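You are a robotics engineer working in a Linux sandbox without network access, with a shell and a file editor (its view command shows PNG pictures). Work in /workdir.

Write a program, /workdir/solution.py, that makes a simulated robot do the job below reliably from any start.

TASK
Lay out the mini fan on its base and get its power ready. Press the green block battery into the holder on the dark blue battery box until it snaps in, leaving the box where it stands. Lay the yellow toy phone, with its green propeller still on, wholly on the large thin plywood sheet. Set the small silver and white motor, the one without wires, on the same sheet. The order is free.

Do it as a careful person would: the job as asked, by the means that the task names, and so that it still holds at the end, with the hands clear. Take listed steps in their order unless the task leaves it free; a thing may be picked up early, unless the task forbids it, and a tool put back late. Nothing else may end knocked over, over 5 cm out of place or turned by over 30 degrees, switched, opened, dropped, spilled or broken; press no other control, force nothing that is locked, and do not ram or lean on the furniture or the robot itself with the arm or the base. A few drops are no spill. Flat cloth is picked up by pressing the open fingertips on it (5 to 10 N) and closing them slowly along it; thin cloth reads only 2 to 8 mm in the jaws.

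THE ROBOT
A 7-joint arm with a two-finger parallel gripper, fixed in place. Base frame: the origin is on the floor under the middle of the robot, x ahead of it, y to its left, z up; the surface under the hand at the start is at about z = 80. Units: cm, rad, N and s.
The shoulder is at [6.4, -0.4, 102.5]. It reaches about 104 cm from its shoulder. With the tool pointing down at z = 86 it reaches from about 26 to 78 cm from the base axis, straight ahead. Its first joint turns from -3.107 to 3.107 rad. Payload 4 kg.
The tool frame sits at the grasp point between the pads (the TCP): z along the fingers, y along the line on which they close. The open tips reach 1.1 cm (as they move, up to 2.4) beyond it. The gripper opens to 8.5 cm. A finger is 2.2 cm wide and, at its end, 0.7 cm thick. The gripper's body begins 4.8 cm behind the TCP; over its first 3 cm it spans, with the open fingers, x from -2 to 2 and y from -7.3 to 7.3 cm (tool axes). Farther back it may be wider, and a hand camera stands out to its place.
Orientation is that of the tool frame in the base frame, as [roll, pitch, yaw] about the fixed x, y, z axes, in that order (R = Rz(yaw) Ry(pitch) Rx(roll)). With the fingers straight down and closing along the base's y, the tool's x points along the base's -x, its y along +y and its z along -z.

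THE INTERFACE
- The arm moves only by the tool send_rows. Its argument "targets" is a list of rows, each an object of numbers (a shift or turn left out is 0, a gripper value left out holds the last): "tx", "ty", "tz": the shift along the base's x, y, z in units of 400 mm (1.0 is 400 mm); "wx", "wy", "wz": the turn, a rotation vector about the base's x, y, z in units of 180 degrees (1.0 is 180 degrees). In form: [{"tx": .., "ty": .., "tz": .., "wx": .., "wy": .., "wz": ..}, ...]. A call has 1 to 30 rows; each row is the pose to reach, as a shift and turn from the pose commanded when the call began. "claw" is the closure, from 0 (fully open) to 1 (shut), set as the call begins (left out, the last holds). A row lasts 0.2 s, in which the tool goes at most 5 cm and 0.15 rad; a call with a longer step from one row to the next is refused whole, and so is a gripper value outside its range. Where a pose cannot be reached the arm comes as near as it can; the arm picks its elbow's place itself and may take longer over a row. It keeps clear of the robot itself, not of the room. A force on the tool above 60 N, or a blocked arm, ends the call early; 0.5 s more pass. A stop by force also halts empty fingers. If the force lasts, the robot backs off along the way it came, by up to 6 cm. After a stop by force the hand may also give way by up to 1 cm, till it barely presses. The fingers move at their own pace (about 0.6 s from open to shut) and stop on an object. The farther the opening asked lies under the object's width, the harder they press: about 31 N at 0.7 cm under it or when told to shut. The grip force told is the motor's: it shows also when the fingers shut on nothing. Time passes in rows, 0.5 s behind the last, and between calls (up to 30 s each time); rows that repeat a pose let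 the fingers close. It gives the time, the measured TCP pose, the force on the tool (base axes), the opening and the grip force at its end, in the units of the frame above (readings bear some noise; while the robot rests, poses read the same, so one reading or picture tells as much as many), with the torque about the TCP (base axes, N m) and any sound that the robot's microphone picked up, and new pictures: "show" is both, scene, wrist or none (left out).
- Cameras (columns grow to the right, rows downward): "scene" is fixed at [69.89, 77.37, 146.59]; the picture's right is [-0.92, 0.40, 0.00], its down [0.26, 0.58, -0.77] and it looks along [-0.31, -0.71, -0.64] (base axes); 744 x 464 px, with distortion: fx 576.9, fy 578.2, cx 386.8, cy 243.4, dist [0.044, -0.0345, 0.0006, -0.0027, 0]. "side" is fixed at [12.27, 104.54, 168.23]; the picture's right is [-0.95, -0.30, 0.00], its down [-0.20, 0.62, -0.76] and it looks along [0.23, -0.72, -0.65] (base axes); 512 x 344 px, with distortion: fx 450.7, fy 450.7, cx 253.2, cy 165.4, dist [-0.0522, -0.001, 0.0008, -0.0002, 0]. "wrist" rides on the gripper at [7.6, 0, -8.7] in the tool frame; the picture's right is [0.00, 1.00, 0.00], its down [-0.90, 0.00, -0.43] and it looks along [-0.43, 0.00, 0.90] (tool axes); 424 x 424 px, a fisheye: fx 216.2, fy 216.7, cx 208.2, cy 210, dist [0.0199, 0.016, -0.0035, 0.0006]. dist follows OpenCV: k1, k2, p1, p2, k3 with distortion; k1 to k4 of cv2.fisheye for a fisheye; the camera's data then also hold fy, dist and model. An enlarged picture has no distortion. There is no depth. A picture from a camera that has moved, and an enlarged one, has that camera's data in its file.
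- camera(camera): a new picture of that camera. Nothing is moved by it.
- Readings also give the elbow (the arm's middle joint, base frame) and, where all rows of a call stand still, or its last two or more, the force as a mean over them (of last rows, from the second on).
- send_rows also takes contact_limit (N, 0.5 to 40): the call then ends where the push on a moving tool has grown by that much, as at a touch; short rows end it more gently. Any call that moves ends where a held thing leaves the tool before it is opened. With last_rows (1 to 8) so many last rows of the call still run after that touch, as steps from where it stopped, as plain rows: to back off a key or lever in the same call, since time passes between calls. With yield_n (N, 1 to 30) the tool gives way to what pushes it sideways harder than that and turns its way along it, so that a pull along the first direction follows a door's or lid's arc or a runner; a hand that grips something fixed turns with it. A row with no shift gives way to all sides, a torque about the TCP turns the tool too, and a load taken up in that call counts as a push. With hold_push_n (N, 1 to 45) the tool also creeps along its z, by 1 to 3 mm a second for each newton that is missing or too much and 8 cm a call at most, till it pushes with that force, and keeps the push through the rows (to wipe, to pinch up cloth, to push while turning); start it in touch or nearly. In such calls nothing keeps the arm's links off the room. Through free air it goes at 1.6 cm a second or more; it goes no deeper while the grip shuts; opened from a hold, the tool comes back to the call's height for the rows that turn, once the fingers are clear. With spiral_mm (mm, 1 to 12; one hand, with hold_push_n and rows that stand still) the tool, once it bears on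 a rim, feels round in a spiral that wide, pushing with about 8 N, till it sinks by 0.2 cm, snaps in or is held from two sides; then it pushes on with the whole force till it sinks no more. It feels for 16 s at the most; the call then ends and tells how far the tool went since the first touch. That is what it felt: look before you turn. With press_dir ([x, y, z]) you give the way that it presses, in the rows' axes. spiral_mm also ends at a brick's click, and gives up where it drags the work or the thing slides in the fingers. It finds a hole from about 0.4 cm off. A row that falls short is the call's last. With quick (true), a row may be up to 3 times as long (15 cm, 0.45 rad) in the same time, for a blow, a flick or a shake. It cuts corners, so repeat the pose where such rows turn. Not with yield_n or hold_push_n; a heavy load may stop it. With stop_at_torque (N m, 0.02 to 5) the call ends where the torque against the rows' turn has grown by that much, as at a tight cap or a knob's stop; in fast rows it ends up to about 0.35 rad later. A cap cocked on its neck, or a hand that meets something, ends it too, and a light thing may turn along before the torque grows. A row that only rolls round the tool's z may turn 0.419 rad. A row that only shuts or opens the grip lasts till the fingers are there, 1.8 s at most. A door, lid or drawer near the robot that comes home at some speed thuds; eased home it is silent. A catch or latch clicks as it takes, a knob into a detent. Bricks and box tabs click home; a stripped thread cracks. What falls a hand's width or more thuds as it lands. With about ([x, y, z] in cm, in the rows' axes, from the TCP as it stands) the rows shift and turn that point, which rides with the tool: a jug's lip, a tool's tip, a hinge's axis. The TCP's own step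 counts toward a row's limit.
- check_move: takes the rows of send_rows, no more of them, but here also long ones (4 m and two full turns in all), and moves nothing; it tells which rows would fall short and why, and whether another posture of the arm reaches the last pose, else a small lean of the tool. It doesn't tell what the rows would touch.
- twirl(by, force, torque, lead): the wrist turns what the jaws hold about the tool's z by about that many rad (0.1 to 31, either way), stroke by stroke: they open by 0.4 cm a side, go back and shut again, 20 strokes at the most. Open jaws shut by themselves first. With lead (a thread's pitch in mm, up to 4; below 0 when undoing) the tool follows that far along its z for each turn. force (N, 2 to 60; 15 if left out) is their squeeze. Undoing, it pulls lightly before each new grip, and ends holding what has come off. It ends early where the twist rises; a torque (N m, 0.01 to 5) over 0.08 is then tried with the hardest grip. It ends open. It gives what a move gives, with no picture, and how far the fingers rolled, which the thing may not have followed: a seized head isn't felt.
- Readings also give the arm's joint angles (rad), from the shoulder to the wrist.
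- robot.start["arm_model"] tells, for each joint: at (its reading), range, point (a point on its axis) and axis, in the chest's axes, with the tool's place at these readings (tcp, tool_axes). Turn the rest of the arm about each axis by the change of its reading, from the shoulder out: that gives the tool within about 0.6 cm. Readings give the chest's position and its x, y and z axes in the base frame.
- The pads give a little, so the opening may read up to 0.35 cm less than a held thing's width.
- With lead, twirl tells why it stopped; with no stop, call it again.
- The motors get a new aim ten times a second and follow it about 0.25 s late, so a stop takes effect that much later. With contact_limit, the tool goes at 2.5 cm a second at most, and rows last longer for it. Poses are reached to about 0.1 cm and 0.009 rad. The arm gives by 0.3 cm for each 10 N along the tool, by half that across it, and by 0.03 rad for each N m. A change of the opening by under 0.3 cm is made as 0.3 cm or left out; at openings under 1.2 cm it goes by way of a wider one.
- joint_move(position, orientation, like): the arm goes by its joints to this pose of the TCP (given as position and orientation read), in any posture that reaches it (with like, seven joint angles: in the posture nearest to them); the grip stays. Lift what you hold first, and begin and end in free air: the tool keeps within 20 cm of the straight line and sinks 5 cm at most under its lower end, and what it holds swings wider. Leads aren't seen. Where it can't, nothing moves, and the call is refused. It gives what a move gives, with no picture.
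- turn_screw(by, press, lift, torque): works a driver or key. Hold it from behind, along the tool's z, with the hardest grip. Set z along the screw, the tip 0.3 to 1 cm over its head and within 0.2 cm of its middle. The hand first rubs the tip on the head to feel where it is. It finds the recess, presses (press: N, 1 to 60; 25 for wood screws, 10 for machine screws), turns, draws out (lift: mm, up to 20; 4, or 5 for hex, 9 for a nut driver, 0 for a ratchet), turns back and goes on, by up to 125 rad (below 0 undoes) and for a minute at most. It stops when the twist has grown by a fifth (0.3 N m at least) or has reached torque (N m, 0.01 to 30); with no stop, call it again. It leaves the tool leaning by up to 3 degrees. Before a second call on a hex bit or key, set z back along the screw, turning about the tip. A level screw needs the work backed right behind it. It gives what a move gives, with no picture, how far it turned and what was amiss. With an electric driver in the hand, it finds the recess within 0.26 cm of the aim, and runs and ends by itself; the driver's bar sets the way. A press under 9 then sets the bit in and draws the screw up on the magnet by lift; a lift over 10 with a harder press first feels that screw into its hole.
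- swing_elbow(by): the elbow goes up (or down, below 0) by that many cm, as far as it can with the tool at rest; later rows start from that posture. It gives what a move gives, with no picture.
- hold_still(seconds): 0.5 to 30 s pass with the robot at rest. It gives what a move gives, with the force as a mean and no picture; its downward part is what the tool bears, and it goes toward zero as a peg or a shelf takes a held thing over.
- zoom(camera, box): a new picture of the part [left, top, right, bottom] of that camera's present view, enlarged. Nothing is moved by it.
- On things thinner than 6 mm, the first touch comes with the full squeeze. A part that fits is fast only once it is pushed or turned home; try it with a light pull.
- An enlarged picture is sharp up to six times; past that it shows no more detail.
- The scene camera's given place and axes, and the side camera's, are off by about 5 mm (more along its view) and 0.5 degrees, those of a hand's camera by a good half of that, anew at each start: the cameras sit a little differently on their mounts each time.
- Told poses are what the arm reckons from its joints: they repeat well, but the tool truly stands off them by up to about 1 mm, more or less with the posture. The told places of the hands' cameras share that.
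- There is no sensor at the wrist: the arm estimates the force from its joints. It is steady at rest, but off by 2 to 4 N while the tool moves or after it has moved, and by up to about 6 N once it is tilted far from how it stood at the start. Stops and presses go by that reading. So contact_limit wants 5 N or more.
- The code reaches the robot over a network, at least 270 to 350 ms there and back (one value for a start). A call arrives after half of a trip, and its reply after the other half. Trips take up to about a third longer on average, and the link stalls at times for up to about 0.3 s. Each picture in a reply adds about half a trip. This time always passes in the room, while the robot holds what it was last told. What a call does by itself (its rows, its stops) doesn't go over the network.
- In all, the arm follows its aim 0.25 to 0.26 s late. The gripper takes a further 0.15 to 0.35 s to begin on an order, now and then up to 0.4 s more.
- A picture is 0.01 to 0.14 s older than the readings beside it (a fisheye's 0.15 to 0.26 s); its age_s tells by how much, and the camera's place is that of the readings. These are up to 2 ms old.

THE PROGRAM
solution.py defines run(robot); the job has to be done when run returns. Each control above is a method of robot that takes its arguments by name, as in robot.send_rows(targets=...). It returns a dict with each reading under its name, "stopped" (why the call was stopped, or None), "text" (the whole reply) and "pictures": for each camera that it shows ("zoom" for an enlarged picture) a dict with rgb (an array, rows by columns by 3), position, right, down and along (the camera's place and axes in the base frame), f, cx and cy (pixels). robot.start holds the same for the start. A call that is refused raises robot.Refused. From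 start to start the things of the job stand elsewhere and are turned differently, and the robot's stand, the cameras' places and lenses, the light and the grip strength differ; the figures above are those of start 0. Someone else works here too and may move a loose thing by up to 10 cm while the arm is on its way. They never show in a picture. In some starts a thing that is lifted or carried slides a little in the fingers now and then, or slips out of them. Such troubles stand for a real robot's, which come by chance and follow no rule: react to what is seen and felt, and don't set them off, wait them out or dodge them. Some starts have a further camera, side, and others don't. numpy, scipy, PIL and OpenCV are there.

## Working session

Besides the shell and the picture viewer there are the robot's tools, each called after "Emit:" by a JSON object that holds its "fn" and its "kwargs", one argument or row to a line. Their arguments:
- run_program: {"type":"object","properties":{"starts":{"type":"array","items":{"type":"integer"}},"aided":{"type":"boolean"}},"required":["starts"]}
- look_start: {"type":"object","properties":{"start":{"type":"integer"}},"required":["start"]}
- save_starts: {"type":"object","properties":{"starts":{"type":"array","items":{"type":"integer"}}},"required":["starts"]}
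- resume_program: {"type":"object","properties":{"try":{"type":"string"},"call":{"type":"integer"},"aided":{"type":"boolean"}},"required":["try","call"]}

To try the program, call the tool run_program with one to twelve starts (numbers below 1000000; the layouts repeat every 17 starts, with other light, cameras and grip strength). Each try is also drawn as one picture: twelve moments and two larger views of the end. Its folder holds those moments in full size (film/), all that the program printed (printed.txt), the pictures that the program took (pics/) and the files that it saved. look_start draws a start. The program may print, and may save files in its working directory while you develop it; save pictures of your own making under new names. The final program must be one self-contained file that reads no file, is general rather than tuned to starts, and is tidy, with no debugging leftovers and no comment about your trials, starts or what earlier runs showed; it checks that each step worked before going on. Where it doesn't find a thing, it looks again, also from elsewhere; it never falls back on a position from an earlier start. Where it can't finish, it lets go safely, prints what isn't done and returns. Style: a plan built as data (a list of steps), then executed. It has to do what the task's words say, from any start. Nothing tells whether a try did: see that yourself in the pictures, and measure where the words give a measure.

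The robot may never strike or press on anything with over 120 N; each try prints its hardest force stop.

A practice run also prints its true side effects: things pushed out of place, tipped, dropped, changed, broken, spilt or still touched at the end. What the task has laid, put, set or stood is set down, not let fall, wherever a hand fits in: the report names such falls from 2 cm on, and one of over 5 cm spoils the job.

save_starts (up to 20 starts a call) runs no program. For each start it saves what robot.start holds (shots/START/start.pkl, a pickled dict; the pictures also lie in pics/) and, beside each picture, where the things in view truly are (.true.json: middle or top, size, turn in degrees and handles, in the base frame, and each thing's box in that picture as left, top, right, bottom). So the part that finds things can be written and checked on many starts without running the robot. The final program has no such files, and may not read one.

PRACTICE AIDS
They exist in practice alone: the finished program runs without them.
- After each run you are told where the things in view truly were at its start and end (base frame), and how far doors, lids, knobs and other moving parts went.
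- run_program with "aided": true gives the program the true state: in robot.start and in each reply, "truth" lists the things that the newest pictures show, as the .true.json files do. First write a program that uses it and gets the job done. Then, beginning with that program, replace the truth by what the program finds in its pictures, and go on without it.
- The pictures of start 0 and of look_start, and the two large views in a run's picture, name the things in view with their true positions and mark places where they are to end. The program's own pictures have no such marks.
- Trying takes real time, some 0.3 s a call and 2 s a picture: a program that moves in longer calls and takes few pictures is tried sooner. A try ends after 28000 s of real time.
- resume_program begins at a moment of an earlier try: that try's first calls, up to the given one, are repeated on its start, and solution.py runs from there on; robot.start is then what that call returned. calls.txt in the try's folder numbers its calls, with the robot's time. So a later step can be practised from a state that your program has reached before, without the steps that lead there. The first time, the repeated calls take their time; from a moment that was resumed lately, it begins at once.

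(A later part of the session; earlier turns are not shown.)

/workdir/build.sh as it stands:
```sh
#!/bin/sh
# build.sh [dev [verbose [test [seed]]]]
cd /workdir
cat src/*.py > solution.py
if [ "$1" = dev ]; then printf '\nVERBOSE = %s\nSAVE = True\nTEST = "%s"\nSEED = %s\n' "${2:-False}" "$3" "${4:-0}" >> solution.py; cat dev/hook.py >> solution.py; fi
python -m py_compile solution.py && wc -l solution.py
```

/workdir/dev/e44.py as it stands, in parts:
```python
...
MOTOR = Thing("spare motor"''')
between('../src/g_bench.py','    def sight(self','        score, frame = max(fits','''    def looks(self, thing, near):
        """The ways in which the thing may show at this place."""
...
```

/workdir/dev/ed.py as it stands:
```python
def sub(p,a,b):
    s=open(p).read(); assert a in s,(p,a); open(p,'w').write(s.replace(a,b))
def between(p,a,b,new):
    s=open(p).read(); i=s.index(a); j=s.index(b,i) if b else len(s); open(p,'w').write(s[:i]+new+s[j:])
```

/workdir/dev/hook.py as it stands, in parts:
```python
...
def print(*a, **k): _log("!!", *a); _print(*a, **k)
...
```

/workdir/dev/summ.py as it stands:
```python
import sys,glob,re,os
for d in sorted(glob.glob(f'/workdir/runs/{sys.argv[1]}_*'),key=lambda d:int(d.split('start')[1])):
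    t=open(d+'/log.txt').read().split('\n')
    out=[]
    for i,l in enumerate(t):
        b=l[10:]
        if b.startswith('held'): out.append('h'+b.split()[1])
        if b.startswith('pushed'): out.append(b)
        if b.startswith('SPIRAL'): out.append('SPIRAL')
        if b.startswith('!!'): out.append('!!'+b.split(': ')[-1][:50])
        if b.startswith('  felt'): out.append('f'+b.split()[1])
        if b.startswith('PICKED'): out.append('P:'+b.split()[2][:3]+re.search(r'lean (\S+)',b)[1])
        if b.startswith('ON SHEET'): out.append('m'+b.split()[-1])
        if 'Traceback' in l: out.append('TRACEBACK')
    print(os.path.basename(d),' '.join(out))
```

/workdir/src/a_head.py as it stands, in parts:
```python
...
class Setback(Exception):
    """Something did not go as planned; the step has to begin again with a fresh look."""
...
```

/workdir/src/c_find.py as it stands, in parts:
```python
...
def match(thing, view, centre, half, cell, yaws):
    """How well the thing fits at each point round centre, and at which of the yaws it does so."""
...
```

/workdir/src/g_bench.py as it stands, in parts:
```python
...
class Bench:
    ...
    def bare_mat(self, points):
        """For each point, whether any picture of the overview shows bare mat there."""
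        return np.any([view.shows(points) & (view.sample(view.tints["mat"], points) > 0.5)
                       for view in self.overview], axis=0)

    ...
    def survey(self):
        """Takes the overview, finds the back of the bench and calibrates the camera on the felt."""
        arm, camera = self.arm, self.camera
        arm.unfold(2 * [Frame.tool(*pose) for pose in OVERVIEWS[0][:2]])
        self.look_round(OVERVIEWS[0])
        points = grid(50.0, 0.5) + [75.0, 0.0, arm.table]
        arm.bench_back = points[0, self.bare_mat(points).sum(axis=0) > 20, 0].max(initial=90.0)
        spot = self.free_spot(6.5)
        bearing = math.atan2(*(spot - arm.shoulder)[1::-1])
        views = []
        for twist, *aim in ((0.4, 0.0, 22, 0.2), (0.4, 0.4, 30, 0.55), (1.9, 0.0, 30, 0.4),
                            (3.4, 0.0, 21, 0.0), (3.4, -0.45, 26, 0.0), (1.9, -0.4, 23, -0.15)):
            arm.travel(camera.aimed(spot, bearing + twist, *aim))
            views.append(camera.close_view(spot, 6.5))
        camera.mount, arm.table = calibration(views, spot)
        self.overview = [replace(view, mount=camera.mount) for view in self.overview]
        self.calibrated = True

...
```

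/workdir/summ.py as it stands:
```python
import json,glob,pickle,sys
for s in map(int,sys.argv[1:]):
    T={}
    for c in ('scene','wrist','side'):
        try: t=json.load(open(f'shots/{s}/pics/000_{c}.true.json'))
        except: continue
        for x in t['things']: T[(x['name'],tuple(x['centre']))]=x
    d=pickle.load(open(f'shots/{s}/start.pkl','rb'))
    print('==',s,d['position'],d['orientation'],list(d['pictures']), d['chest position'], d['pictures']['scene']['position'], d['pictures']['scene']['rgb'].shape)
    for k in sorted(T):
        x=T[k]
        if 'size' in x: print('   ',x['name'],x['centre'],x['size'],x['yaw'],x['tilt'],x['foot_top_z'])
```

Emit:
{"fn": "run_program", "kwargs": {
  "starts": [111,112,113,114,115,116,117,118]
}}

```text
start 111: the program ran to its end; ended at 204 s after 119 calls; force stops 0; side effects: none; picture: runs/019_start111/film.png
truly, at the start (base frame, cm): battery box middle [72.7, 4.6, 81.3], turned 79.0 degrees; toy phone bottle middle [61.8, 34.7, 81.0], turned 87.0 degrees; plywood sheet middle [44.6, 44.8, 80.3], turned 29.0 degrees; spare motor middle [47.0, 25.8, 80.8], turned -90.0 degrees; wood offcut middle [58.0, -9.0, 80.5], turned -75.0 degrees; wood offcut middle [56.5, -18.0, 80.5], turned -35.0 degrees; sawn pine block middle [65.0, -3.5, 81.0], turned 5.0 degrees; rechargeable block battery middle [49.0, 13.0, 82.4], turned -90.0 degrees; wood offcut middle [67.5, -17.0, 80.4], turned 5.0 degrees; wired motor middle [62.5, 12.7, 80.8], turned 90.0 degrees; sanding block middle [61.0, -28.0, 81.5], turned -10.0 degrees; rechargeable block battery middle [76.9, -9.8, 80.8], turned -98.0 degrees; rechargeable block battery middle [77.3, -4.5, 80.8], turned -78.0 degrees; pliers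 middle [75.3, -26.3, 80.8], turned -75.0 degrees; ringed propeller middle [61.9, 26.6, 81.6], turned -90.0 degrees; battery charger middle [86.6, -12.0, 81.4], turned -90.0 degrees
truly, at the end (base frame, cm): battery box middle [72.7, 4.6, 81.3], turned 78.0 degrees; toy phone bottle middle [48.8, 43.9, 81.6], turned -18.0 degrees; plywood sheet middle [44.6, 44.8, 80.3], turned 29.0 degrees; spare motor middle [40.6, 46.7, 81.4], turned -151.0 degrees; ringed propeller middle [41.6, 40.2, 82.2], turned -153.0 degrees; wired motor middle [62.5, 12.7, 80.8], turned 90.0 degrees; stalked bottle cap middle [43.4, 41.0, 81.6], turned 26.0 degrees; notched wooden stick middle [69.8, 34.9, 80.9], turned -90.0 degrees; white spare motor shaft middle [41.5, 45.1, 81.3], turned to 0.0 degrees (shut 0.0, open 360.0); rechargeable block battery middle [71.6, 4.8, 83.8], turned -101.0 degrees; bottle top middle [92.2, 30.3, 113.5], turned -90.0 degrees; push-on toy wheel middle [92.2, 23.6, 105.5], turned -90.0 degrees; push-on toy wheel middle [92.2, 19.6, 105.5], turned -90.0 degrees; bottle top middle [92.2, 34.3, 113.5], turned -90.0 degrees; ringed propeller middle [92.7, 32.3, 105.4], turned -90.0 degrees; small push-on pulley middle [91.9, 13.1, 105.5], turned -90.0 degrees
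truly, parts that move: battery box switch slides from 0 (shut) to 8 (open) mm: -0 at the start, -0 to -0 on the way, 0 at the end; red push-in terminal turns from 0 (shut) to 90 (open) degrees: -0 at the start, -0 to -0 on the way, 0 at the end; black push-in terminal turns from 0 (shut) to 90 (open) degrees: 0 at the start, 0 to 0 on the way, 0 at the end; wired motor shaft turns from 0 (shut) to 360 (open) degrees: 0 at the start, 0 to 0 on the way, 0 at the end; pinwheel pin turns from 0 (shut) to 360 (open) degrees: 0 at the start, 0 to 0.1 on the way, 0.1 at the end; white spare motor shaft turns from 0 (shut) to 360 (open) degrees: -0 at the start, -0 to -0 on the way, 0 at the end
Setback in 'press the battery into the holder until it snaps in': stopped in row 5: the held thing left the tool; the commanded pose is now the measured one

start 112: the program ran to its end; ended at 230 s after 106 calls; force stops 0; side effects: none; picture: runs/019_start112/film.png
truly, at the start (base frame, cm): battery box middle [84.7, -8.0, 81.3], turned -176.0 degrees; toy phone bottle middle [61.8, 24.7, 81.0], turned 87.0 degrees; plywood sheet middle [45.5, 50.5, 80.3], turned 27.0 degrees; spare motor middle [47.0, 15.8, 80.8], turned -90.0 degrees
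truly, at the end (base frame, cm): battery box middle [84.6, -8.2, 81.3], turned -179.0 degrees; toy phone bottle middle [49.8, 49.6, 81.6], turned -74.0 degrees; plywood sheet middle [45.5, 50.5, 80.3], turned 27.0 degrees; spare motor middle [43.9, 53.8, 81.4], turned 31.0 degrees; notched wooden stick middle [69.8, 24.9, 80.9], turned -90.0 degrees; ringed propeller middle [42.5, 46.1, 82.2], turned -155.0 degrees; stalked bottle cap middle [44.4, 46.8, 81.6], turned 24.0 degrees; wired motor middle [62.5, 2.7, 80.8], turned 90.0 degrees; bottle top middle [92.2, 24.3, 113.5], turned -90.0 degrees; bottle top middle [92.2, 20.3, 113.5], turned -90.0 degrees; white spare motor shaft middle [44.8, 52.2, 81.3], turned to 0.0 degrees (shut 0.0, open 360.0); push-on toy wheel middle [92.2, 13.6, 105.5], turned -90.0 degrees; push-on toy wheel middle [92.2, 9.6, 105.5], turned -90.0 degrees; bottle top middle [96.2, 20.3, 113.5], turned -90.0 degrees; middle second parts cabinet drawer middle [96.5, 22.3, 114.7], slid to 0.0 (shut 0.0, open 12.5); bottom second parts cabinet drawer middle [96.5, 22.3, 107.0], slid to 0.0 (shut 0.0, open 12.5)
truly, parts that move: battery box switch slides from 0 (shut) to 8 (open) mm: -0 at the start, -0 to -0 on the way, -0 at the end; middle second parts cabinet drawer slides from 0 (shut) to 125 (open) mm: 0 at the start, 0 to 0 on the way, 0 at the end; bottom second parts cabinet drawer slides from 0 (shut) to 125 (open) mm: 0 at the start, 0 to 0 on the way, 0 at the end; bottom right parts cabinet drawer slides from 0 (shut) to 125 (open) mm: 0 at the start, 0 to 0 on the way, 0 at the end; middle right parts cabinet drawer slides from 0 (shut) to 125 (open) mm: 0 at the start, 0 to 0 on the way, 0 at the end; bottom third parts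 cabinet drawer slides from 0 (shut) to 125 (open) mm: 0 at the start, 0 to 0 on the way, 0 at the end; middle third parts cabinet drawer slides from 0 (shut) to 125 (open) mm: 0 at the start, 0 to 0 on the way, 0 at the end; red push-in terminal turns from 0 (shut) to 90 (open) degrees: 0 at the start, 0 to 0 on the way, 0 at the end

start 113: the program ran to its end; ended at 209 s after 103 calls; force stops 0; side effects: none; picture: runs/019_start113/film.png
truly, at the start (base frame, cm): battery box middle [70.0, 0.1, 81.3], turned 10.0 degrees; toy phone bottle middle [61.8, 29.7, 81.0], turned 87.0 degrees; plywood sheet middle [45.2, 49.1, 80.3], turned -41.0 degrees; spare motor middle [47.0, 20.8, 80.8], turned -90.0 degrees
truly, at the end (base frame, cm): battery box middle [70.0, 0.1, 81.3], turned 10.0 degrees; toy phone bottle middle [41.6, 48.7, 81.6], turned 159.0 degrees; plywood sheet middle [45.2, 49.1, 80.3], turned -41.0 degrees; spare motor middle [51.5, 48.2, 81.4], turned -32.0 degrees; ringed propeller middle [47.4, 43.1, 82.2], turned -42.0 degrees; pinwheel pin middle [47.4, 43.1, 82.2], turned to 1.9 degrees (shut 0.0, open 360.0); notched wooden stick middle [69.8, 29.9, 80.9], turned -90.0 degrees; stalked bottle cap middle [46.1, 44.6, 81.6], turned 135.0 degrees; wired motor middle [62.5, 7.7, 80.8], turned 90.0 degrees; white spare motor shaft middle [52.1, 46.4, 81.3], turned to -0.0 degrees (shut 0.0, open 360.0); blue motor lead middle [63.3, 4.4, 80.9]; bottle top middle [92.1, 29.4, 113.5], turned -90.0 degrees; rechargeable block battery middle [69.8, 1.2, 83.8], turned -170.0 degrees; ringed propeller middle [92.6, 27.4, 105.4], turned -90.0 degrees; push-on toy wheel middle [92.1, 14.7, 105.5], turned -90.0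 degrees; battery box switch middle [70.2, -1.2, 83.0], slid to -0.0 (shut 0.0, open 0.8)
truly, parts that move: battery box switch slides from 0 (shut) to 8 (open) mm: -0 at the start, -0 to -0 on the way, -0 at the end; black push-in terminal turns from 0 (shut) to 90 (open) degrees: -0 at the start, -0 to -0 on the way, 0 at the end; red push-in terminal turns from 0 (shut) to 90 (open) degrees: 0 at the start, 0 to 0 on the way, 0 at the end; middle second parts cabinet drawer slides from 0 (shut) to 125 (open) mm: 0 at the start, 0 to 0 on the way, 0 at the end; bottom second parts cabinet drawer slides from 0 (shut) to 125 (open) mm: 0 at the start, 0 to 0 on the way, 0 at the end; glue gun trigger slides from 0 (shut) to 12 (open) mm: -0 at the start, -0 to -0 on the way, -0 at the end; bottom left parts cabinet drawer slides from 0 (shut) to 125 (open) mm: 0 at the start, 0 to 0 on the way, 0 at the end; pinwheel pin turns from 0 (shut) to 360 (open) degrees: 0 at the start, 0 to 2 on the way, 1.9 at the end

start 114: the program ran to its end; ended at 191 s after 101 calls; force stops 0; side effects: none; picture: runs/019_start114/film.png
truly, at the start (base frame, cm): battery box middle [65.5, -0.2, 81.3], turned -163.0 degrees; toy phone bottle middle [56.8, 29.7, 81.0], turned 87.0 degrees; plywood sheet middle [41.3, 35.5, 80.3], turned -38.0 degrees; spare motor middle [42.0, 20.8, 80.8], turned -90.0 degrees; rechargeable block battery middle [44.0, 8.0, 82.4], turned -90.0 degrees; wired motor middle [57.5, 7.7, 80.8], turned 90.0 degrees; red push-in terminal middle [63.7, 2.5, 80.9], turned to 0.0 degrees (shut 0.0, open 90.0); sawn pine block middle [60.0, -8.5, 81.0], turned 5.0 degrees; black push-in terminal middle [65.4, 3.0, 80.9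], turned to -0.0 degrees (shut 0.0, open 90.0); ringed propeller middle [56.9, 21.6, 81.6], turned -90.0 degrees; wood offcut middle [53.0, -14.0, 80.5], turned -75.0 degrees; stalked bottle cap middle [57.1, 23.6, 81.0], turned 89.0 degrees; wood offcut middle [51.5, -23.0, 80.5], turned -35.0 degrees; rechargeable block battery middle [72.3, -9.5, 80.8], turned -78.0 degrees; wood offcut middle [62.5, -22.0, 80.4], turned 5.0 degrees; notched wooden stick middle [64.8, 29.9, 80.9], turned -90.0 degrees
truly, at the end (base frame, cm): battery box middle [65.4, -0.2, 81.3], turned -163.0 degrees; toy phone bottle middle [41.2, 39.1, 81.6], turned 3.0 degrees; plywood sheet middle [41.3, 35.5, 80.3], turned -38.0 degrees; spare motor middle [35.3, 35.3, 81.4], turned -165.0 degrees; ringed propeller middle [47.5, 34.1, 82.2], turned -38.0 degrees; stalked bottle cap middle [46.0, 35.4, 81.6], turned 139.0 degrees; notched wooden stick middle [64.8, 29.9, 80.9], turned -90.0 degrees; bottle top middle [87.2, 25.3, 113.5], turned -90.0 degrees; white spare motor shaft middle [36.8, 34.2, 81.3], turned to -0.0 degrees (shut 0.0, open 360.0); bottle top middle [87.2, 29.3, 113.5], turned -90.0 degrees; wired motor middle [57.5, 7.7, 80.8], turned 90.0 degrees; ringed propeller middle [87.7, 27.3, 105.4], turned -90.0 degrees; push-on toy wheel middle [87.2, 18.6, 105.5], turned -90.0 degrees; push-on toy wheel middle [87.2, 14.6, 105.5], turned -90.0 degrees; bottle top middle [91.2, 25.3, 113.5], turned -90.0 degrees; small push-on pulley middle [86.9, 8.1, 105.5], turned -90.0 degrees
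truly, parts that move: red push-in terminal turns from 0 (shut) to 90 (open) degrees: 0 at the start, 0 to 0 on the way, 0 at the end; black push-in terminal turns from 0 (shut) to 90 (open) degrees: -0 at the start, -0 to -0 on the way, 0 at the end; battery box switch slides from 0 (shut) to 8 (open) mm: -0 at the start, -0 to -0 on the way, -0 at the end; white spare motor shaft turns from 0 (shut) to 360 (open) degrees: -0 at the start, -0 to -0 on the way, -0 at the end; pinwheel pin turns from 0 (shut) to 360 (open) degrees: 0 at the start, 0 to 1 on the way, 0.9 at the end; glue gun trigger slides from 0 (shut) to 12 (open) mm: -0 at the start, -0 to -0 on the way, -0 at the end

start 115: the program ran to its end; ended at 199 s after 103 calls; force stops 0; side effects: none; picture: runs/019_start115/film.png
truly, at the start (base frame, cm): battery box middle [70.0, 7.7, 81.3], turned 178.0 degrees; toy phone bottle middle [56.8, 29.7, 81.0], turned 87.0 degrees; plywood sheet middle [34.5, 56.6, 80.3], turned -68.0 degrees; spare motor middle [42.0, 20.8, 80.8], turned -90.0 degrees; rechargeable block battery middle [44.0, 8.0, 82.4], turned -90.0 degrees; stalked bottle cap middle [57.1, 23.6, 81.0], turned 89.0 degrees; ringed propeller middle [56.9, 21.7, 81.6], turned -90.0 degrees
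truly, at the end (base frame, cm): battery box middle [70.0, 7.7, 81.3], turned 178.0 degrees; toy phone bottle middle [30.7, 58.8, 81.6], turned 144.0 degrees; plywood sheet middle [34.5, 56.6, 80.3], turned -68.0 degrees; spare motor middle [40.0, 53.2, 81.4], turned -41.0 degrees; notched wooden stick middle [64.8, 29.9, 80.9], turned -90.0 degrees; bottle top middle [87.1, 29.4, 113.5], turned -90.0 degrees; wired motor middle [57.5, 7.7, 80.8], turned 90.0 degrees; ringed propeller middle [87.6, 27.4, 105.4], turned -90.0 degrees; push-on toy wheel middle [87.1, 18.7, 105.5], turned -90.0 degrees; push-on toy wheel middle [87.1, 14.7, 105.5], turned -90.0 degrees; white motor lead middle [56.4, 4.8, 80.9]; blue motor lead middle [58.3, 4.4, 80.9]; rechargeable block battery middle [70.0, 6.6, 83.8], turned 178.0 degrees; steel axle middle [90.6, 18.9, 113.0], turned 90.0 degrees; small push-on pulley middle [86.8, 8.2, 105.5], turned -90.0 degrees; steel axle middle [90.6, 16.9, 113.0], turned -92.0 degrees
truly, parts that move: battery box switch slides from 0 (shut) to 8 (open) mm: -0 at the start, -0 to -0 on the way, 0 at the end; red push-in terminal turns from 0 (shut) to 90 (open) degrees: 0 at the start, 0 to 0 on the way, 0 at the end; black push-in terminal turns from 0 (shut) to 90 (open) degrees: -0 at the start, -0 to -0 on the way, 0 at the end; pinwheel pin turns from 0 (shut) to 360 (open) degrees: 0 at the start, 0 to 0.1 on the way, 0.1 at the end; glue gun trigger slides from 0 (shut) to 12 (open) mm: -0 at the start, -0 to -0 on the way, -0 at the end; white spare motor shaft turns from 0 (shut) to 360 (open) degrees: -0 at the start, -0 to -0 on the way, -0 at the end; middle second parts cabinet drawer slides from 0 (shut) to 125 (open) mm: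 0 at the start, 0 to 0 on the way, 0 at the end

start 116: the program ran to its end; ended at 195 s after 101 calls; force stops 0; side effects: none; picture: runs/019_start116/film.png
truly, at the start (base frame, cm): battery box middle [66.1, 0.1, 81.3], turned -177.0 degrees; toy phone bottle middle [56.8, 24.7, 81.0], turned 87.0 degrees; plywood sheet middle [32.2, 30.2, 80.3], turned -33.0 degrees; spare motor middle [42.0, 15.8, 80.8], turned -90.0 degrees; rechargeable block battery middle [44.0, 3.0, 82.4], turned -90.0 degrees; wired motor middle [57.5, 2.7, 80.8], turned 90.0 degrees; sawn pine block middle [60.0, -13.5, 81.0], turned 5.0 degrees; wood offcut middle [53.0, -19.0, 80.5], turned -75.0 degrees; red push-in terminal middle [65.1, 3.2, 80.9], turned to -0.0 degrees (shut 0.0, open 90.0); black push-in terminal middle [66.9, 3.3, 80.9], turned to 0.0 degrees (shut 0.0, open 90.0); ringed propeller middle [56.9, 16.6, 81.6], turned -90.0 degrees; wood offcut middle [51.5, -28.0, 80.5], turned -35.0 degrees; rechargeable block battery middle [72.3, -14.5, 80.8], turned -78.0 degrees; stalked bottle cap middle [57.1, 18.6, 81.0], turned 89.0 degrees; wood offcut middle [62.5, -27.0, 80.4], turned 5.0 degrees; rechargeable block battery middle [71.9, -19.8, 80.8], turned -98.0 degrees
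truly, at the end (base frame, cm): battery box middle [66.1, 0.3, 81.3], turned -178.0 degrees; toy phone bottle middle [31.8, 34.0, 81.6], turned -101.0 degrees; plywood sheet middle [32.2, 30.2, 80.3], turned -33.0 degrees; spare motor middle [26.4, 29.6, 81.4], turned 79.0 degrees; ringed propeller middle [38.4, 29.3, 82.2], turned -34.0 degrees; notched wooden stick middle [64.8, 24.9, 80.9], turned -90.0 degrees; stalked bottle cap middle [36.8, 30.6, 81.6], turned 149.0 degrees; bottle top middle [87.2, 24.3, 113.5], turned -90.0 degrees; bottle top middle [87.2, 20.3, 113.5], turned -90.0 degrees; ringed propeller middle [87.7, 22.3, 105.4], turned -90.0 degrees; push-on toy wheel middle [87.2, 13.6, 105.5], turned -90.0 degrees; wired motor middle [57.5, 2.7, 80.8], turned 90.0 degrees; push-on toy wheel middle [87.2, 9.6, 105.5], turned -90.0 degrees; white spare motor shaft middle [27.9, 28.5, 81.3], turned to -0.0 degrees (shut 0.0, open 360.0); bottle top middle [91.2, 24.3, 113.5], turned -90.0 degrees; bottle top middle [91.2, 20.3, 113.5], turned -90.0 degrees
truly, parts that move: red push-in terminal turns from 0 (shut) to 90 (open) degrees: -0 at the start, -0 to -0 on the way, 0 at the end; black push-in terminal turns from 0 (shut) to 90 (open) degrees: 0 at the start, 0 to 0 on the way, 0 at the end; battery box switch slides from 0 (shut) to 8 (open) mm: -0 at the start, -0 to -0 on the way, -0 at the end; pinwheel pin turns from 0 (shut) to 360 (open) degrees: 0 at the start, 0 to 1.7 on the way, 1.5 at the end; white spare motor shaft turns from 0 (shut) to 360 (open) degrees: -0 at the start, -0 to -0 on the way, -0 at the end

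start 117: the program ran to its end; ended at 194 s after 103 calls; force stops 0; side effects: none; picture: runs/019_start117/film.png
truly, at the start (base frame, cm): battery box middle [70.9, 0.5, 81.3], turned 105.0 degrees; toy phone bottle middle [61.8, 29.7, 81.0], turned 87.0 degrees; plywood sheet middle [35.0, 21.1, 80.3], turned -85.0 degrees; spare motor middle [47.0, 20.8, 80.8], turned -90.0 degrees; rechargeable block battery middle [49.0, 8.0, 82.4], turned -90.0 degrees; stalked bottle cap middle [62.1, 23.6, 81.0], turned 89.0 degrees
truly, at the end (base frame, cm): battery box middle [70.9, 0.5, 81.3], turned 105.0 degrees; toy phone bottle middle [37.5, 24.5, 81.6], turned -153.0 degrees; plywood sheet middle [35.0, 21.1, 80.3], turned -85.0 degrees; spare motor middle [31.6, 15.7, 81.4], turned 26.0 degrees; stalked bottle cap middle [38.0, 18.5, 81.6], turned 99.0 degrees; ringed propeller middle [37.9, 16.5, 82.2], turned -87.0 degrees; notched wooden stick middle [69.8, 29.9, 80.9], turned -90.0 degrees; wired motor middle [62.5, 7.7, 80.8], turned 90.0 degrees; white spare motor shaft middle [31.7, 13.9, 81.3], turned to -0.0 degrees (shut 0.0, open 360.0); bottle top middle [92.1, 29.4, 113.5], turned -90.0 degrees; ringed propeller middle [92.6, 27.4, 105.4], turned -90.0 degrees; rechargeable block battery middle [69.8, 0.2, 83.8], turned -75.0 degrees; push-on toy wheel middle [92.1, 14.7, 105.5], turned -90.0 degrees; battery box switch middle [72.2, 0.9, 83.0], slid to -0.0 (shut 0.0, open 0.8); small push-on pulley middle [91.8, 8.2, 105.5], turned -90.0 degrees; red push-in terminal middle [73.7, 2.2, 80.9], turned to 0.0 degrees (shut 0.0, open 90.0)
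truly, parts that move: battery box switch slides from 0 (shut) to 8 (open) mm: -0 at the start, -0 to -0 on the way, -0 at the end; black push-in terminal turns from 0 (shut) to 90 (open) degrees: 0 at the start, 0 to 0 on the way, 0 at the end; red push-in terminal turns from 0 (shut) to 90 (open) degrees: 0 at the start, 0 to 0 on the way, 0 at the end; middle second parts cabinet drawer slides from 0 (shut) to 125 (open) mm: 0 at the start, 0 to 0 on the way, 0 at the end; bottom second parts cabinet drawer slides from 0 (shut) to 125 (open) mm: 0 at the start, 0 to 0 on the way, 0 at the end; white spare motor shaft turns from 0 (shut) to 360 (open) degrees: -0 at the start, -0 to -0 on the way, -0 at the end; pinwheel pin turns from 0 (shut) to 360 (open) degrees: 0 at the start, 0 to 0.2 on the way, 0.2 at the end

start 118: the program ran to its end; ended at 226 s after 119 calls; force stops 0; side effects: none; picture: runs/019_start118/film.png
truly, at the start (base frame, cm): battery box middle [62.9, 1.3, 81.3], turned 55.0 degrees; toy phone bottle middle [51.8, 24.7, 81.0], turned 87.0 degrees; plywood sheet middle [22.9, 41.5, 80.3], turned -90.0 degrees; spare motor middle [37.0, 15.8, 80.8], turned -90.0 degrees; stalked bottle cap middle [52.1, 18.6, 81.0], turned 89.0 degrees; ringed propeller middle [51.9, 16.6, 81.6], turned -90.0 degrees; rechargeable block battery middle [39.0, 3.0, 82.4], turned -90.0 degrees; notched wooden stick middle [59.8, 24.9, 80.9], turned -90.0 degrees
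truly, at the end (base frame, cm): battery box middle [63.0, 1.4, 81.3], turned 54.0 degrees; toy phone bottle middle [20.2, 39.1, 81.6], turned 28.0 degrees; plywood sheet middle [22.9, 41.5, 80.3], turned -90.0 degrees; spare motor middle [26.8, 36.3, 81.4], turned -140.0 degrees; bottle top middle [82.2, 24.3, 113.5], turned -90.0 degrees; notched wooden stick middle [59.8, 24.9, 80.9], turned -90.0 degrees; push-on toy wheel middle [82.2, 13.6, 105.5], turned -90.0 degrees; bottle top middle [86.2, 24.3, 113.5], turned -90.0 degrees; push-on toy wheel middle [82.2, 9.6, 105.5], turned -90.0 degrees; middle second parts cabinet drawer middle [86.5, 22.3, 114.7], slid to 0.0 (shut 0.0, open 12.5); bottom second parts cabinet drawer middle [86.5, 22.3, 107.0], slid to 0.0 (shut 0.0, open 12.5); lolly stick middle [86.7, 30.0, 113.0], turned 0.0 degrees; lolly stick middle [86.7, 31.5, 113.0], turned 0.0 degrees; steel axle middle [85.7, 13.8, 113.0], turned 90.0 degrees; middle left parts cabinet drawer middle [86.5, 33.0, 114.7], slid to 0.0 (shut 0.0, open 12.5); lolly stick middle [86.7, 33.0, 113.0], turned 0.0 degrees
truly, parts that move: battery box switch slides from 0 (shut) to 8 (open) mm: -0 at the start, -0 to -0 on the way, 0 at the end; black push-in terminal turns from 0 (shut) to 90 (open) degrees: 0 at the start, 0 to 0 on the way, 0 at the end; middle second parts cabinet drawer slides from 0 (shut) to 125 (open) mm: 0 at the start, 0 to 0 on the way, 0 at the end; bottom second parts cabinet drawer slides from 0 (shut) to 125 (open) mm: 0 at the start, 0 to 0 on the way, 0 at the end; middle left parts cabinet drawer slides from 0 (shut) to 125 (open) mm: 0 at the start, 0 to 0 on the way, 0 at the end; red push-in terminal turns from 0 (shut) to 90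 (open) degrees: -0 at the start, -0 to -0 on the way, 0 at the end; pinwheel pin turns from 0 (shut) to 360 (open) degrees: 0 at the start, -0.1 to 0.2 on the way, 0.2 at the end; white spare motor shaft turns from 0 (shut) to 360 (open) degrees: -0 at the start, -0 to -0 on the way, -0 at the end
Setback in 'set the motor on the sheet': the spare motor is no longer where it was
```

```bash
cd /workdir && python dev/summ.py 019; ls runs/019_start118/film runs/019_start118/pics | head -40 | tr '\n' ' '; sed -n '/PICKED block/,/pushed/p' runs/019_start112/log.txt | cut -c1-150;  sed -n '/PICKED block/,/pushed/p' runs/019_start111/log.txt | cut -c1-150
```

```text
019_start111 f0.01 P:bat0.0 h0.99 !!the held thing left the tool; the commanded pose i f-0.0 P:bat-0.01 h0.98 h0.99 f0.92 f0.76 pushed True -0.02 f0.48 f-0.03 P:pho0.0 f0.87 m1.89 f-0.03 P:mot0.0 f0.92 m2.31 m1.79 m2.31
019_start112 f-0.03 P:bat-0.52 h0.98 h0.96 f1.8 f1.68 SPIRAL f1.25 pushed True 0.47 f0.97 f0.0 P:pho-0.0 f1.54 f1.54 m1.56 f-0.01 P:mot-0.0 f0.92 m2.29 m1.59 m2.25
019_start113 f-0.02 P:bat-0.0 h0.99 h0.99 f0.87 f0.61 pushed True -0.17 f0.33 f-0.03 P:pho-0.0 f0.9 m2.22 f-0.04 P:mot-0.0 f0.87 m2.28 m2.12 m2.29
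019_start114 f0.01 P:bat0.0 h0.99 h0.98 f1.11 f0.89 pushed True 0.39 f0.58 f-0.03 P:pho-0.0 f0.91 m2.16 f-0.0 P:mot0.0 f0.89 m2.65 m2.12 m2.66
019_start115 f0.0 P:bat0.0 h0.99 h0.98 f1.04 f0.75 pushed True -0.03 f0.47 f-0.05 P:pho0.0 f1.45 f1.44 m1.62 f-0.02 P:mot-0.0 f0.92 m2.4 m1.63 m2.5
019_start116 f0.01 P:bat-0.0 h0.98 h0.98 f1.08 f0.91 pushed True 0.13 f0.63 f-0.0 P:pho-0.01 f0.9 m2.19 f0.05 P:mot0.0 f0.89 m2.72 m2.24 m2.75
019_start117 f-0.01 P:bat0.0 h0.99 h0.98 f1.4 f1.08 f1.16 pushed True 0.38 f0.55 f0.01 P:pho-0.0 f0.88 m1.96 f0.03 P:mot-0.0 f0.91 m2.6 m1.94 m2.56
019_start118 f-0.02 P:bat0.0 h0.99 h0.99 f0.84 f0.64 pushed True -0.14 f0.36 f0.02 P:pho-0.0 f0.9 m2.16 !!the spare motor is no longer where it was f-0.07 P:mot-0.0 f0.9 m2.46 m2.17 m2.47
runs/019_start118/film: 00_0s.png 01_27s.png 02_40s.png 03_60s.png 04_73s.png 05_97s.png 06_112s.png 07_132s.png 08_150s.png 09_179s.png 10_200s.png 11_226s.png  runs/019_start118/pics: 000_scene.json 000_scene.png 000_side.json 000_side.png 000_wrist.json 000_wrist.png 004_wrist.json 004_wrist.png 006_wrist.json 006_wrist.png 009_wrist.json 009_wrist.png 012_zoom.json 012_zoom.png 014_zoom.json 014_zoom.png 017_zoom.json 017_zoom.png 019_zoom.json 019_zoom.png 022_zoom.json 022_zoom.png 024_zoom.json 024_zoom.png 027_zoom.json [ 31  71] PICKED block battery [49.06, 3.77, 84.94] head 1.58 lean -0.52 w 1.71 F 32.1
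[ 32  71] held 0.98 [0.03, 0.01, 0.02]  dz 82.4
[ 32  71] goal [84.1, -9.15, 86.31] head -3.07 lean -0.52
[ 35  77] fit battery box 0.63 [84.8, -7.9, 82.6] -3.07 
[ 35  77] goal [84.1, -9.12, 86.31] head -3.07 lean -0.52
[ 37  79] held 0.96 [-0.69, 0.04, 1.24]  dz 85.69
[ 37  79] goal [84.08, -9.07, 87.73] head -3.07 lean -0.52
[ 39  83]   felt 1.8 z 89.03 F [-0.0, -1.0, -0.0] stop
[ 40  86]   felt 1.68 z 88.91 F [-0.0, -1.0, 1.0] stop
[ 41 104] SPIRAL [84.18, -8.96, 88.64] time_s: 103.8 position: [84.18, -8.96, 88.64] orientation: [3.129, -0.532, 0.057] wrist_force: [-1.4, -2.6, 7.2
[ 42 107]    rows 12 [84.19, -9.03, 88.2] F [-6.0, -3.0, 20.0] w 1.71 snap 
[ 42 107]   felt 1.25 z 88.2 F [-6.0, -3.0, 20.0] 
[ 42 107] pushed True 0.47
[ 31  55] PICKED block battery [49.02, 12.94, 84.8] head 3.14 lean 0.0 w 2.6 F 31.4
[ 32  55] held 0.99 [-0.01, 0.02, 0.0]  dz 82.44
[ 32  55] goal [71.59, 4.76, 86.17] head 2.94 lean 0.0
[ 34  58]    rows 9 [58.11, 9.41, 89.67] F [-0.0, -2.0, 2.0] w 0.0  stopped in row 5: the held thing left the tool; the commanded pose is now the meas
[ 34  58] !! Setback in 'press the battery into the holder until it snaps in': stopped in row 5: the held thing left the tool; the commanded pose is n
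[ 38  63] fit battery box 0.59 [72.7, 4.5, 82.6] 1.37 
[ 38  63] in holder False
[ 40  65] fit battery 0.91 [53.7, 11.0, 82.6] upright 
[ 42  67] fit battery 0.97 [53.7, 11.1, 82.6] upright 
[ 44  69] fit battery 0.97 [53.7, 11.0, 82.6] upright 
[ 47  75]   felt -0.0 z 84.79 F [1.0, 1.0, 2.0] 
[ 48  77] PICKED block battery [53.68, 11.0, 84.83] head 3.08 lean -0.01 w 2.6 F 31.6
[ 49  77] held 0.98 [0.02, 0.01, 0.0]  dz 82.44
[ 49  77] goal [71.57, 4.7, 86.2] head 2.94 lean -0.01
[ 52  81] fit battery box 0.57 [72.7, 4.5, 82.6] 1.37 
[ 52  81] goal [71.51, 4.73, 86.2] head 2.94 lean -0.01
[ 54  84] held 0.99 [-0.0, 0.03, 0.03]  dz 87.18
[ 54  84] goal [71.52, 4.77, 86.23] head 2.94 lean -0.01
[ 56  89]   felt 0.92 z 86.65 F [0.0, -1.0, 2.0] stop
[ 57  91]    rows 8 [71.53, 4.76, 86.21] F [-3.0, -1.0, 11.0] w 2.6 snap 
[ 57  91]   felt 0.76 z 86.21 F [-3.0, -1.0, 11.0] 
[ 57  91] pushed True -0.02
```

```bash
cd /workdir/dev && cat > e46.py <<'EOF'
from ed import *
sub('../src/g_bench.py','''        arm.bench_back = points[0, self.bare_mat(points).sum(axis=0) > 20, 0].max(initial=90.0)
''','''        mat = points[0, self.bare_mat(points).sum(axis=0) > 20, 0]
        if not len(mat):
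            raise Setback("the mat on the bench was not seen")
        arm.bench_back = mat.max()
''')
EOF
python e46.py; cat > stats.py <<'EOF'
import sys,glob,re,os,collections,numpy as np
R=collections.defaultdict(list)
for pat in sys.argv[1:]:
  for d in sorted(glob.glob(f'/workdir/runs/{pat}_*')):
    best={}
    for l in open(d+'/log.txt'):
        m=re.match(r'\[\s*(\d+)\s+\d+\] fit ([a-z ]+?) (-?\d\.\d+)',l)
        if m: best.setdefault(int(m[1]),[]).append((m[2],float(m[3])))
        m=re.search(r'back ([\d.]+)',l)
        if m: R['back'].append((float(m[1]),os.path.basename(d),0))
    for n,f in best.items():
        name=f[0][0]; R[name].append((max(s for k,s in f if k==name),os.path.basename(d),n))
for k,v in R.items():
    v.sort(); print(k,len(v),'median',v[len(v)//2][0],[f'{s}:{d[9:]}@{n}' for s,d,n in v[:10]])
EOF
python stats.py 017 019; cd ..; ./build.sh dev False "" 0
```

```text
back 17 median 98.5 ['92.5:103@0', '92.5:106@0', '93.0:107@0', '93.5:118@0', '97.5:102@0', '97.5:108@0', '98.0:109@0', '98.5:114@0', '98.5:115@0', '99.0:104@0']
battery box 35 median 0.63 ['0.5:104@35', '0.52:114@35', '0.54:104@21', '0.55:103@35', '0.55:118@21', '0.55:118@35', '0.57:102@35', '0.57:111@52', '0.57:114@21', '0.59:111@21']
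battery 54 median 0.96 ['0.89:107@25', '0.9:107@27', '0.91:109@25', '0.91:111@40', '0.92:112@25', '0.92:112@27', '0.93:102@23', '0.93:116@27', '0.94:110@23', '0.94:114@25']
plywood sheet 106 median 0.88 ['0.74:118@107', '0.74:118@111', '0.74:118@115', '0.75:118@69', '0.75:118@73', '0.75:118@84', '0.79:117@71', '0.79:117@91', '0.79:117@95', '0.79:117@99']
toy phone 85 median 0.92 ['0.7:113@54', '0.78:103@53', '0.8:108@70', '0.8:116@52', '0.81:104@52', '0.82:108@98', '0.83:102@54', '0.83:114@52', '0.84:107@96', '0.85:107@68']
spare motor 102 median 0.9 ['0.0:102@78', '0.0:102@85', '0.0:110@83', '0.06:110@76', '0.07:118@86', '0.27:118@79', '0.39:104@72', '0.73:106@88', '0.73:110@114', '0.74:110@106']
1471 solution.py
```

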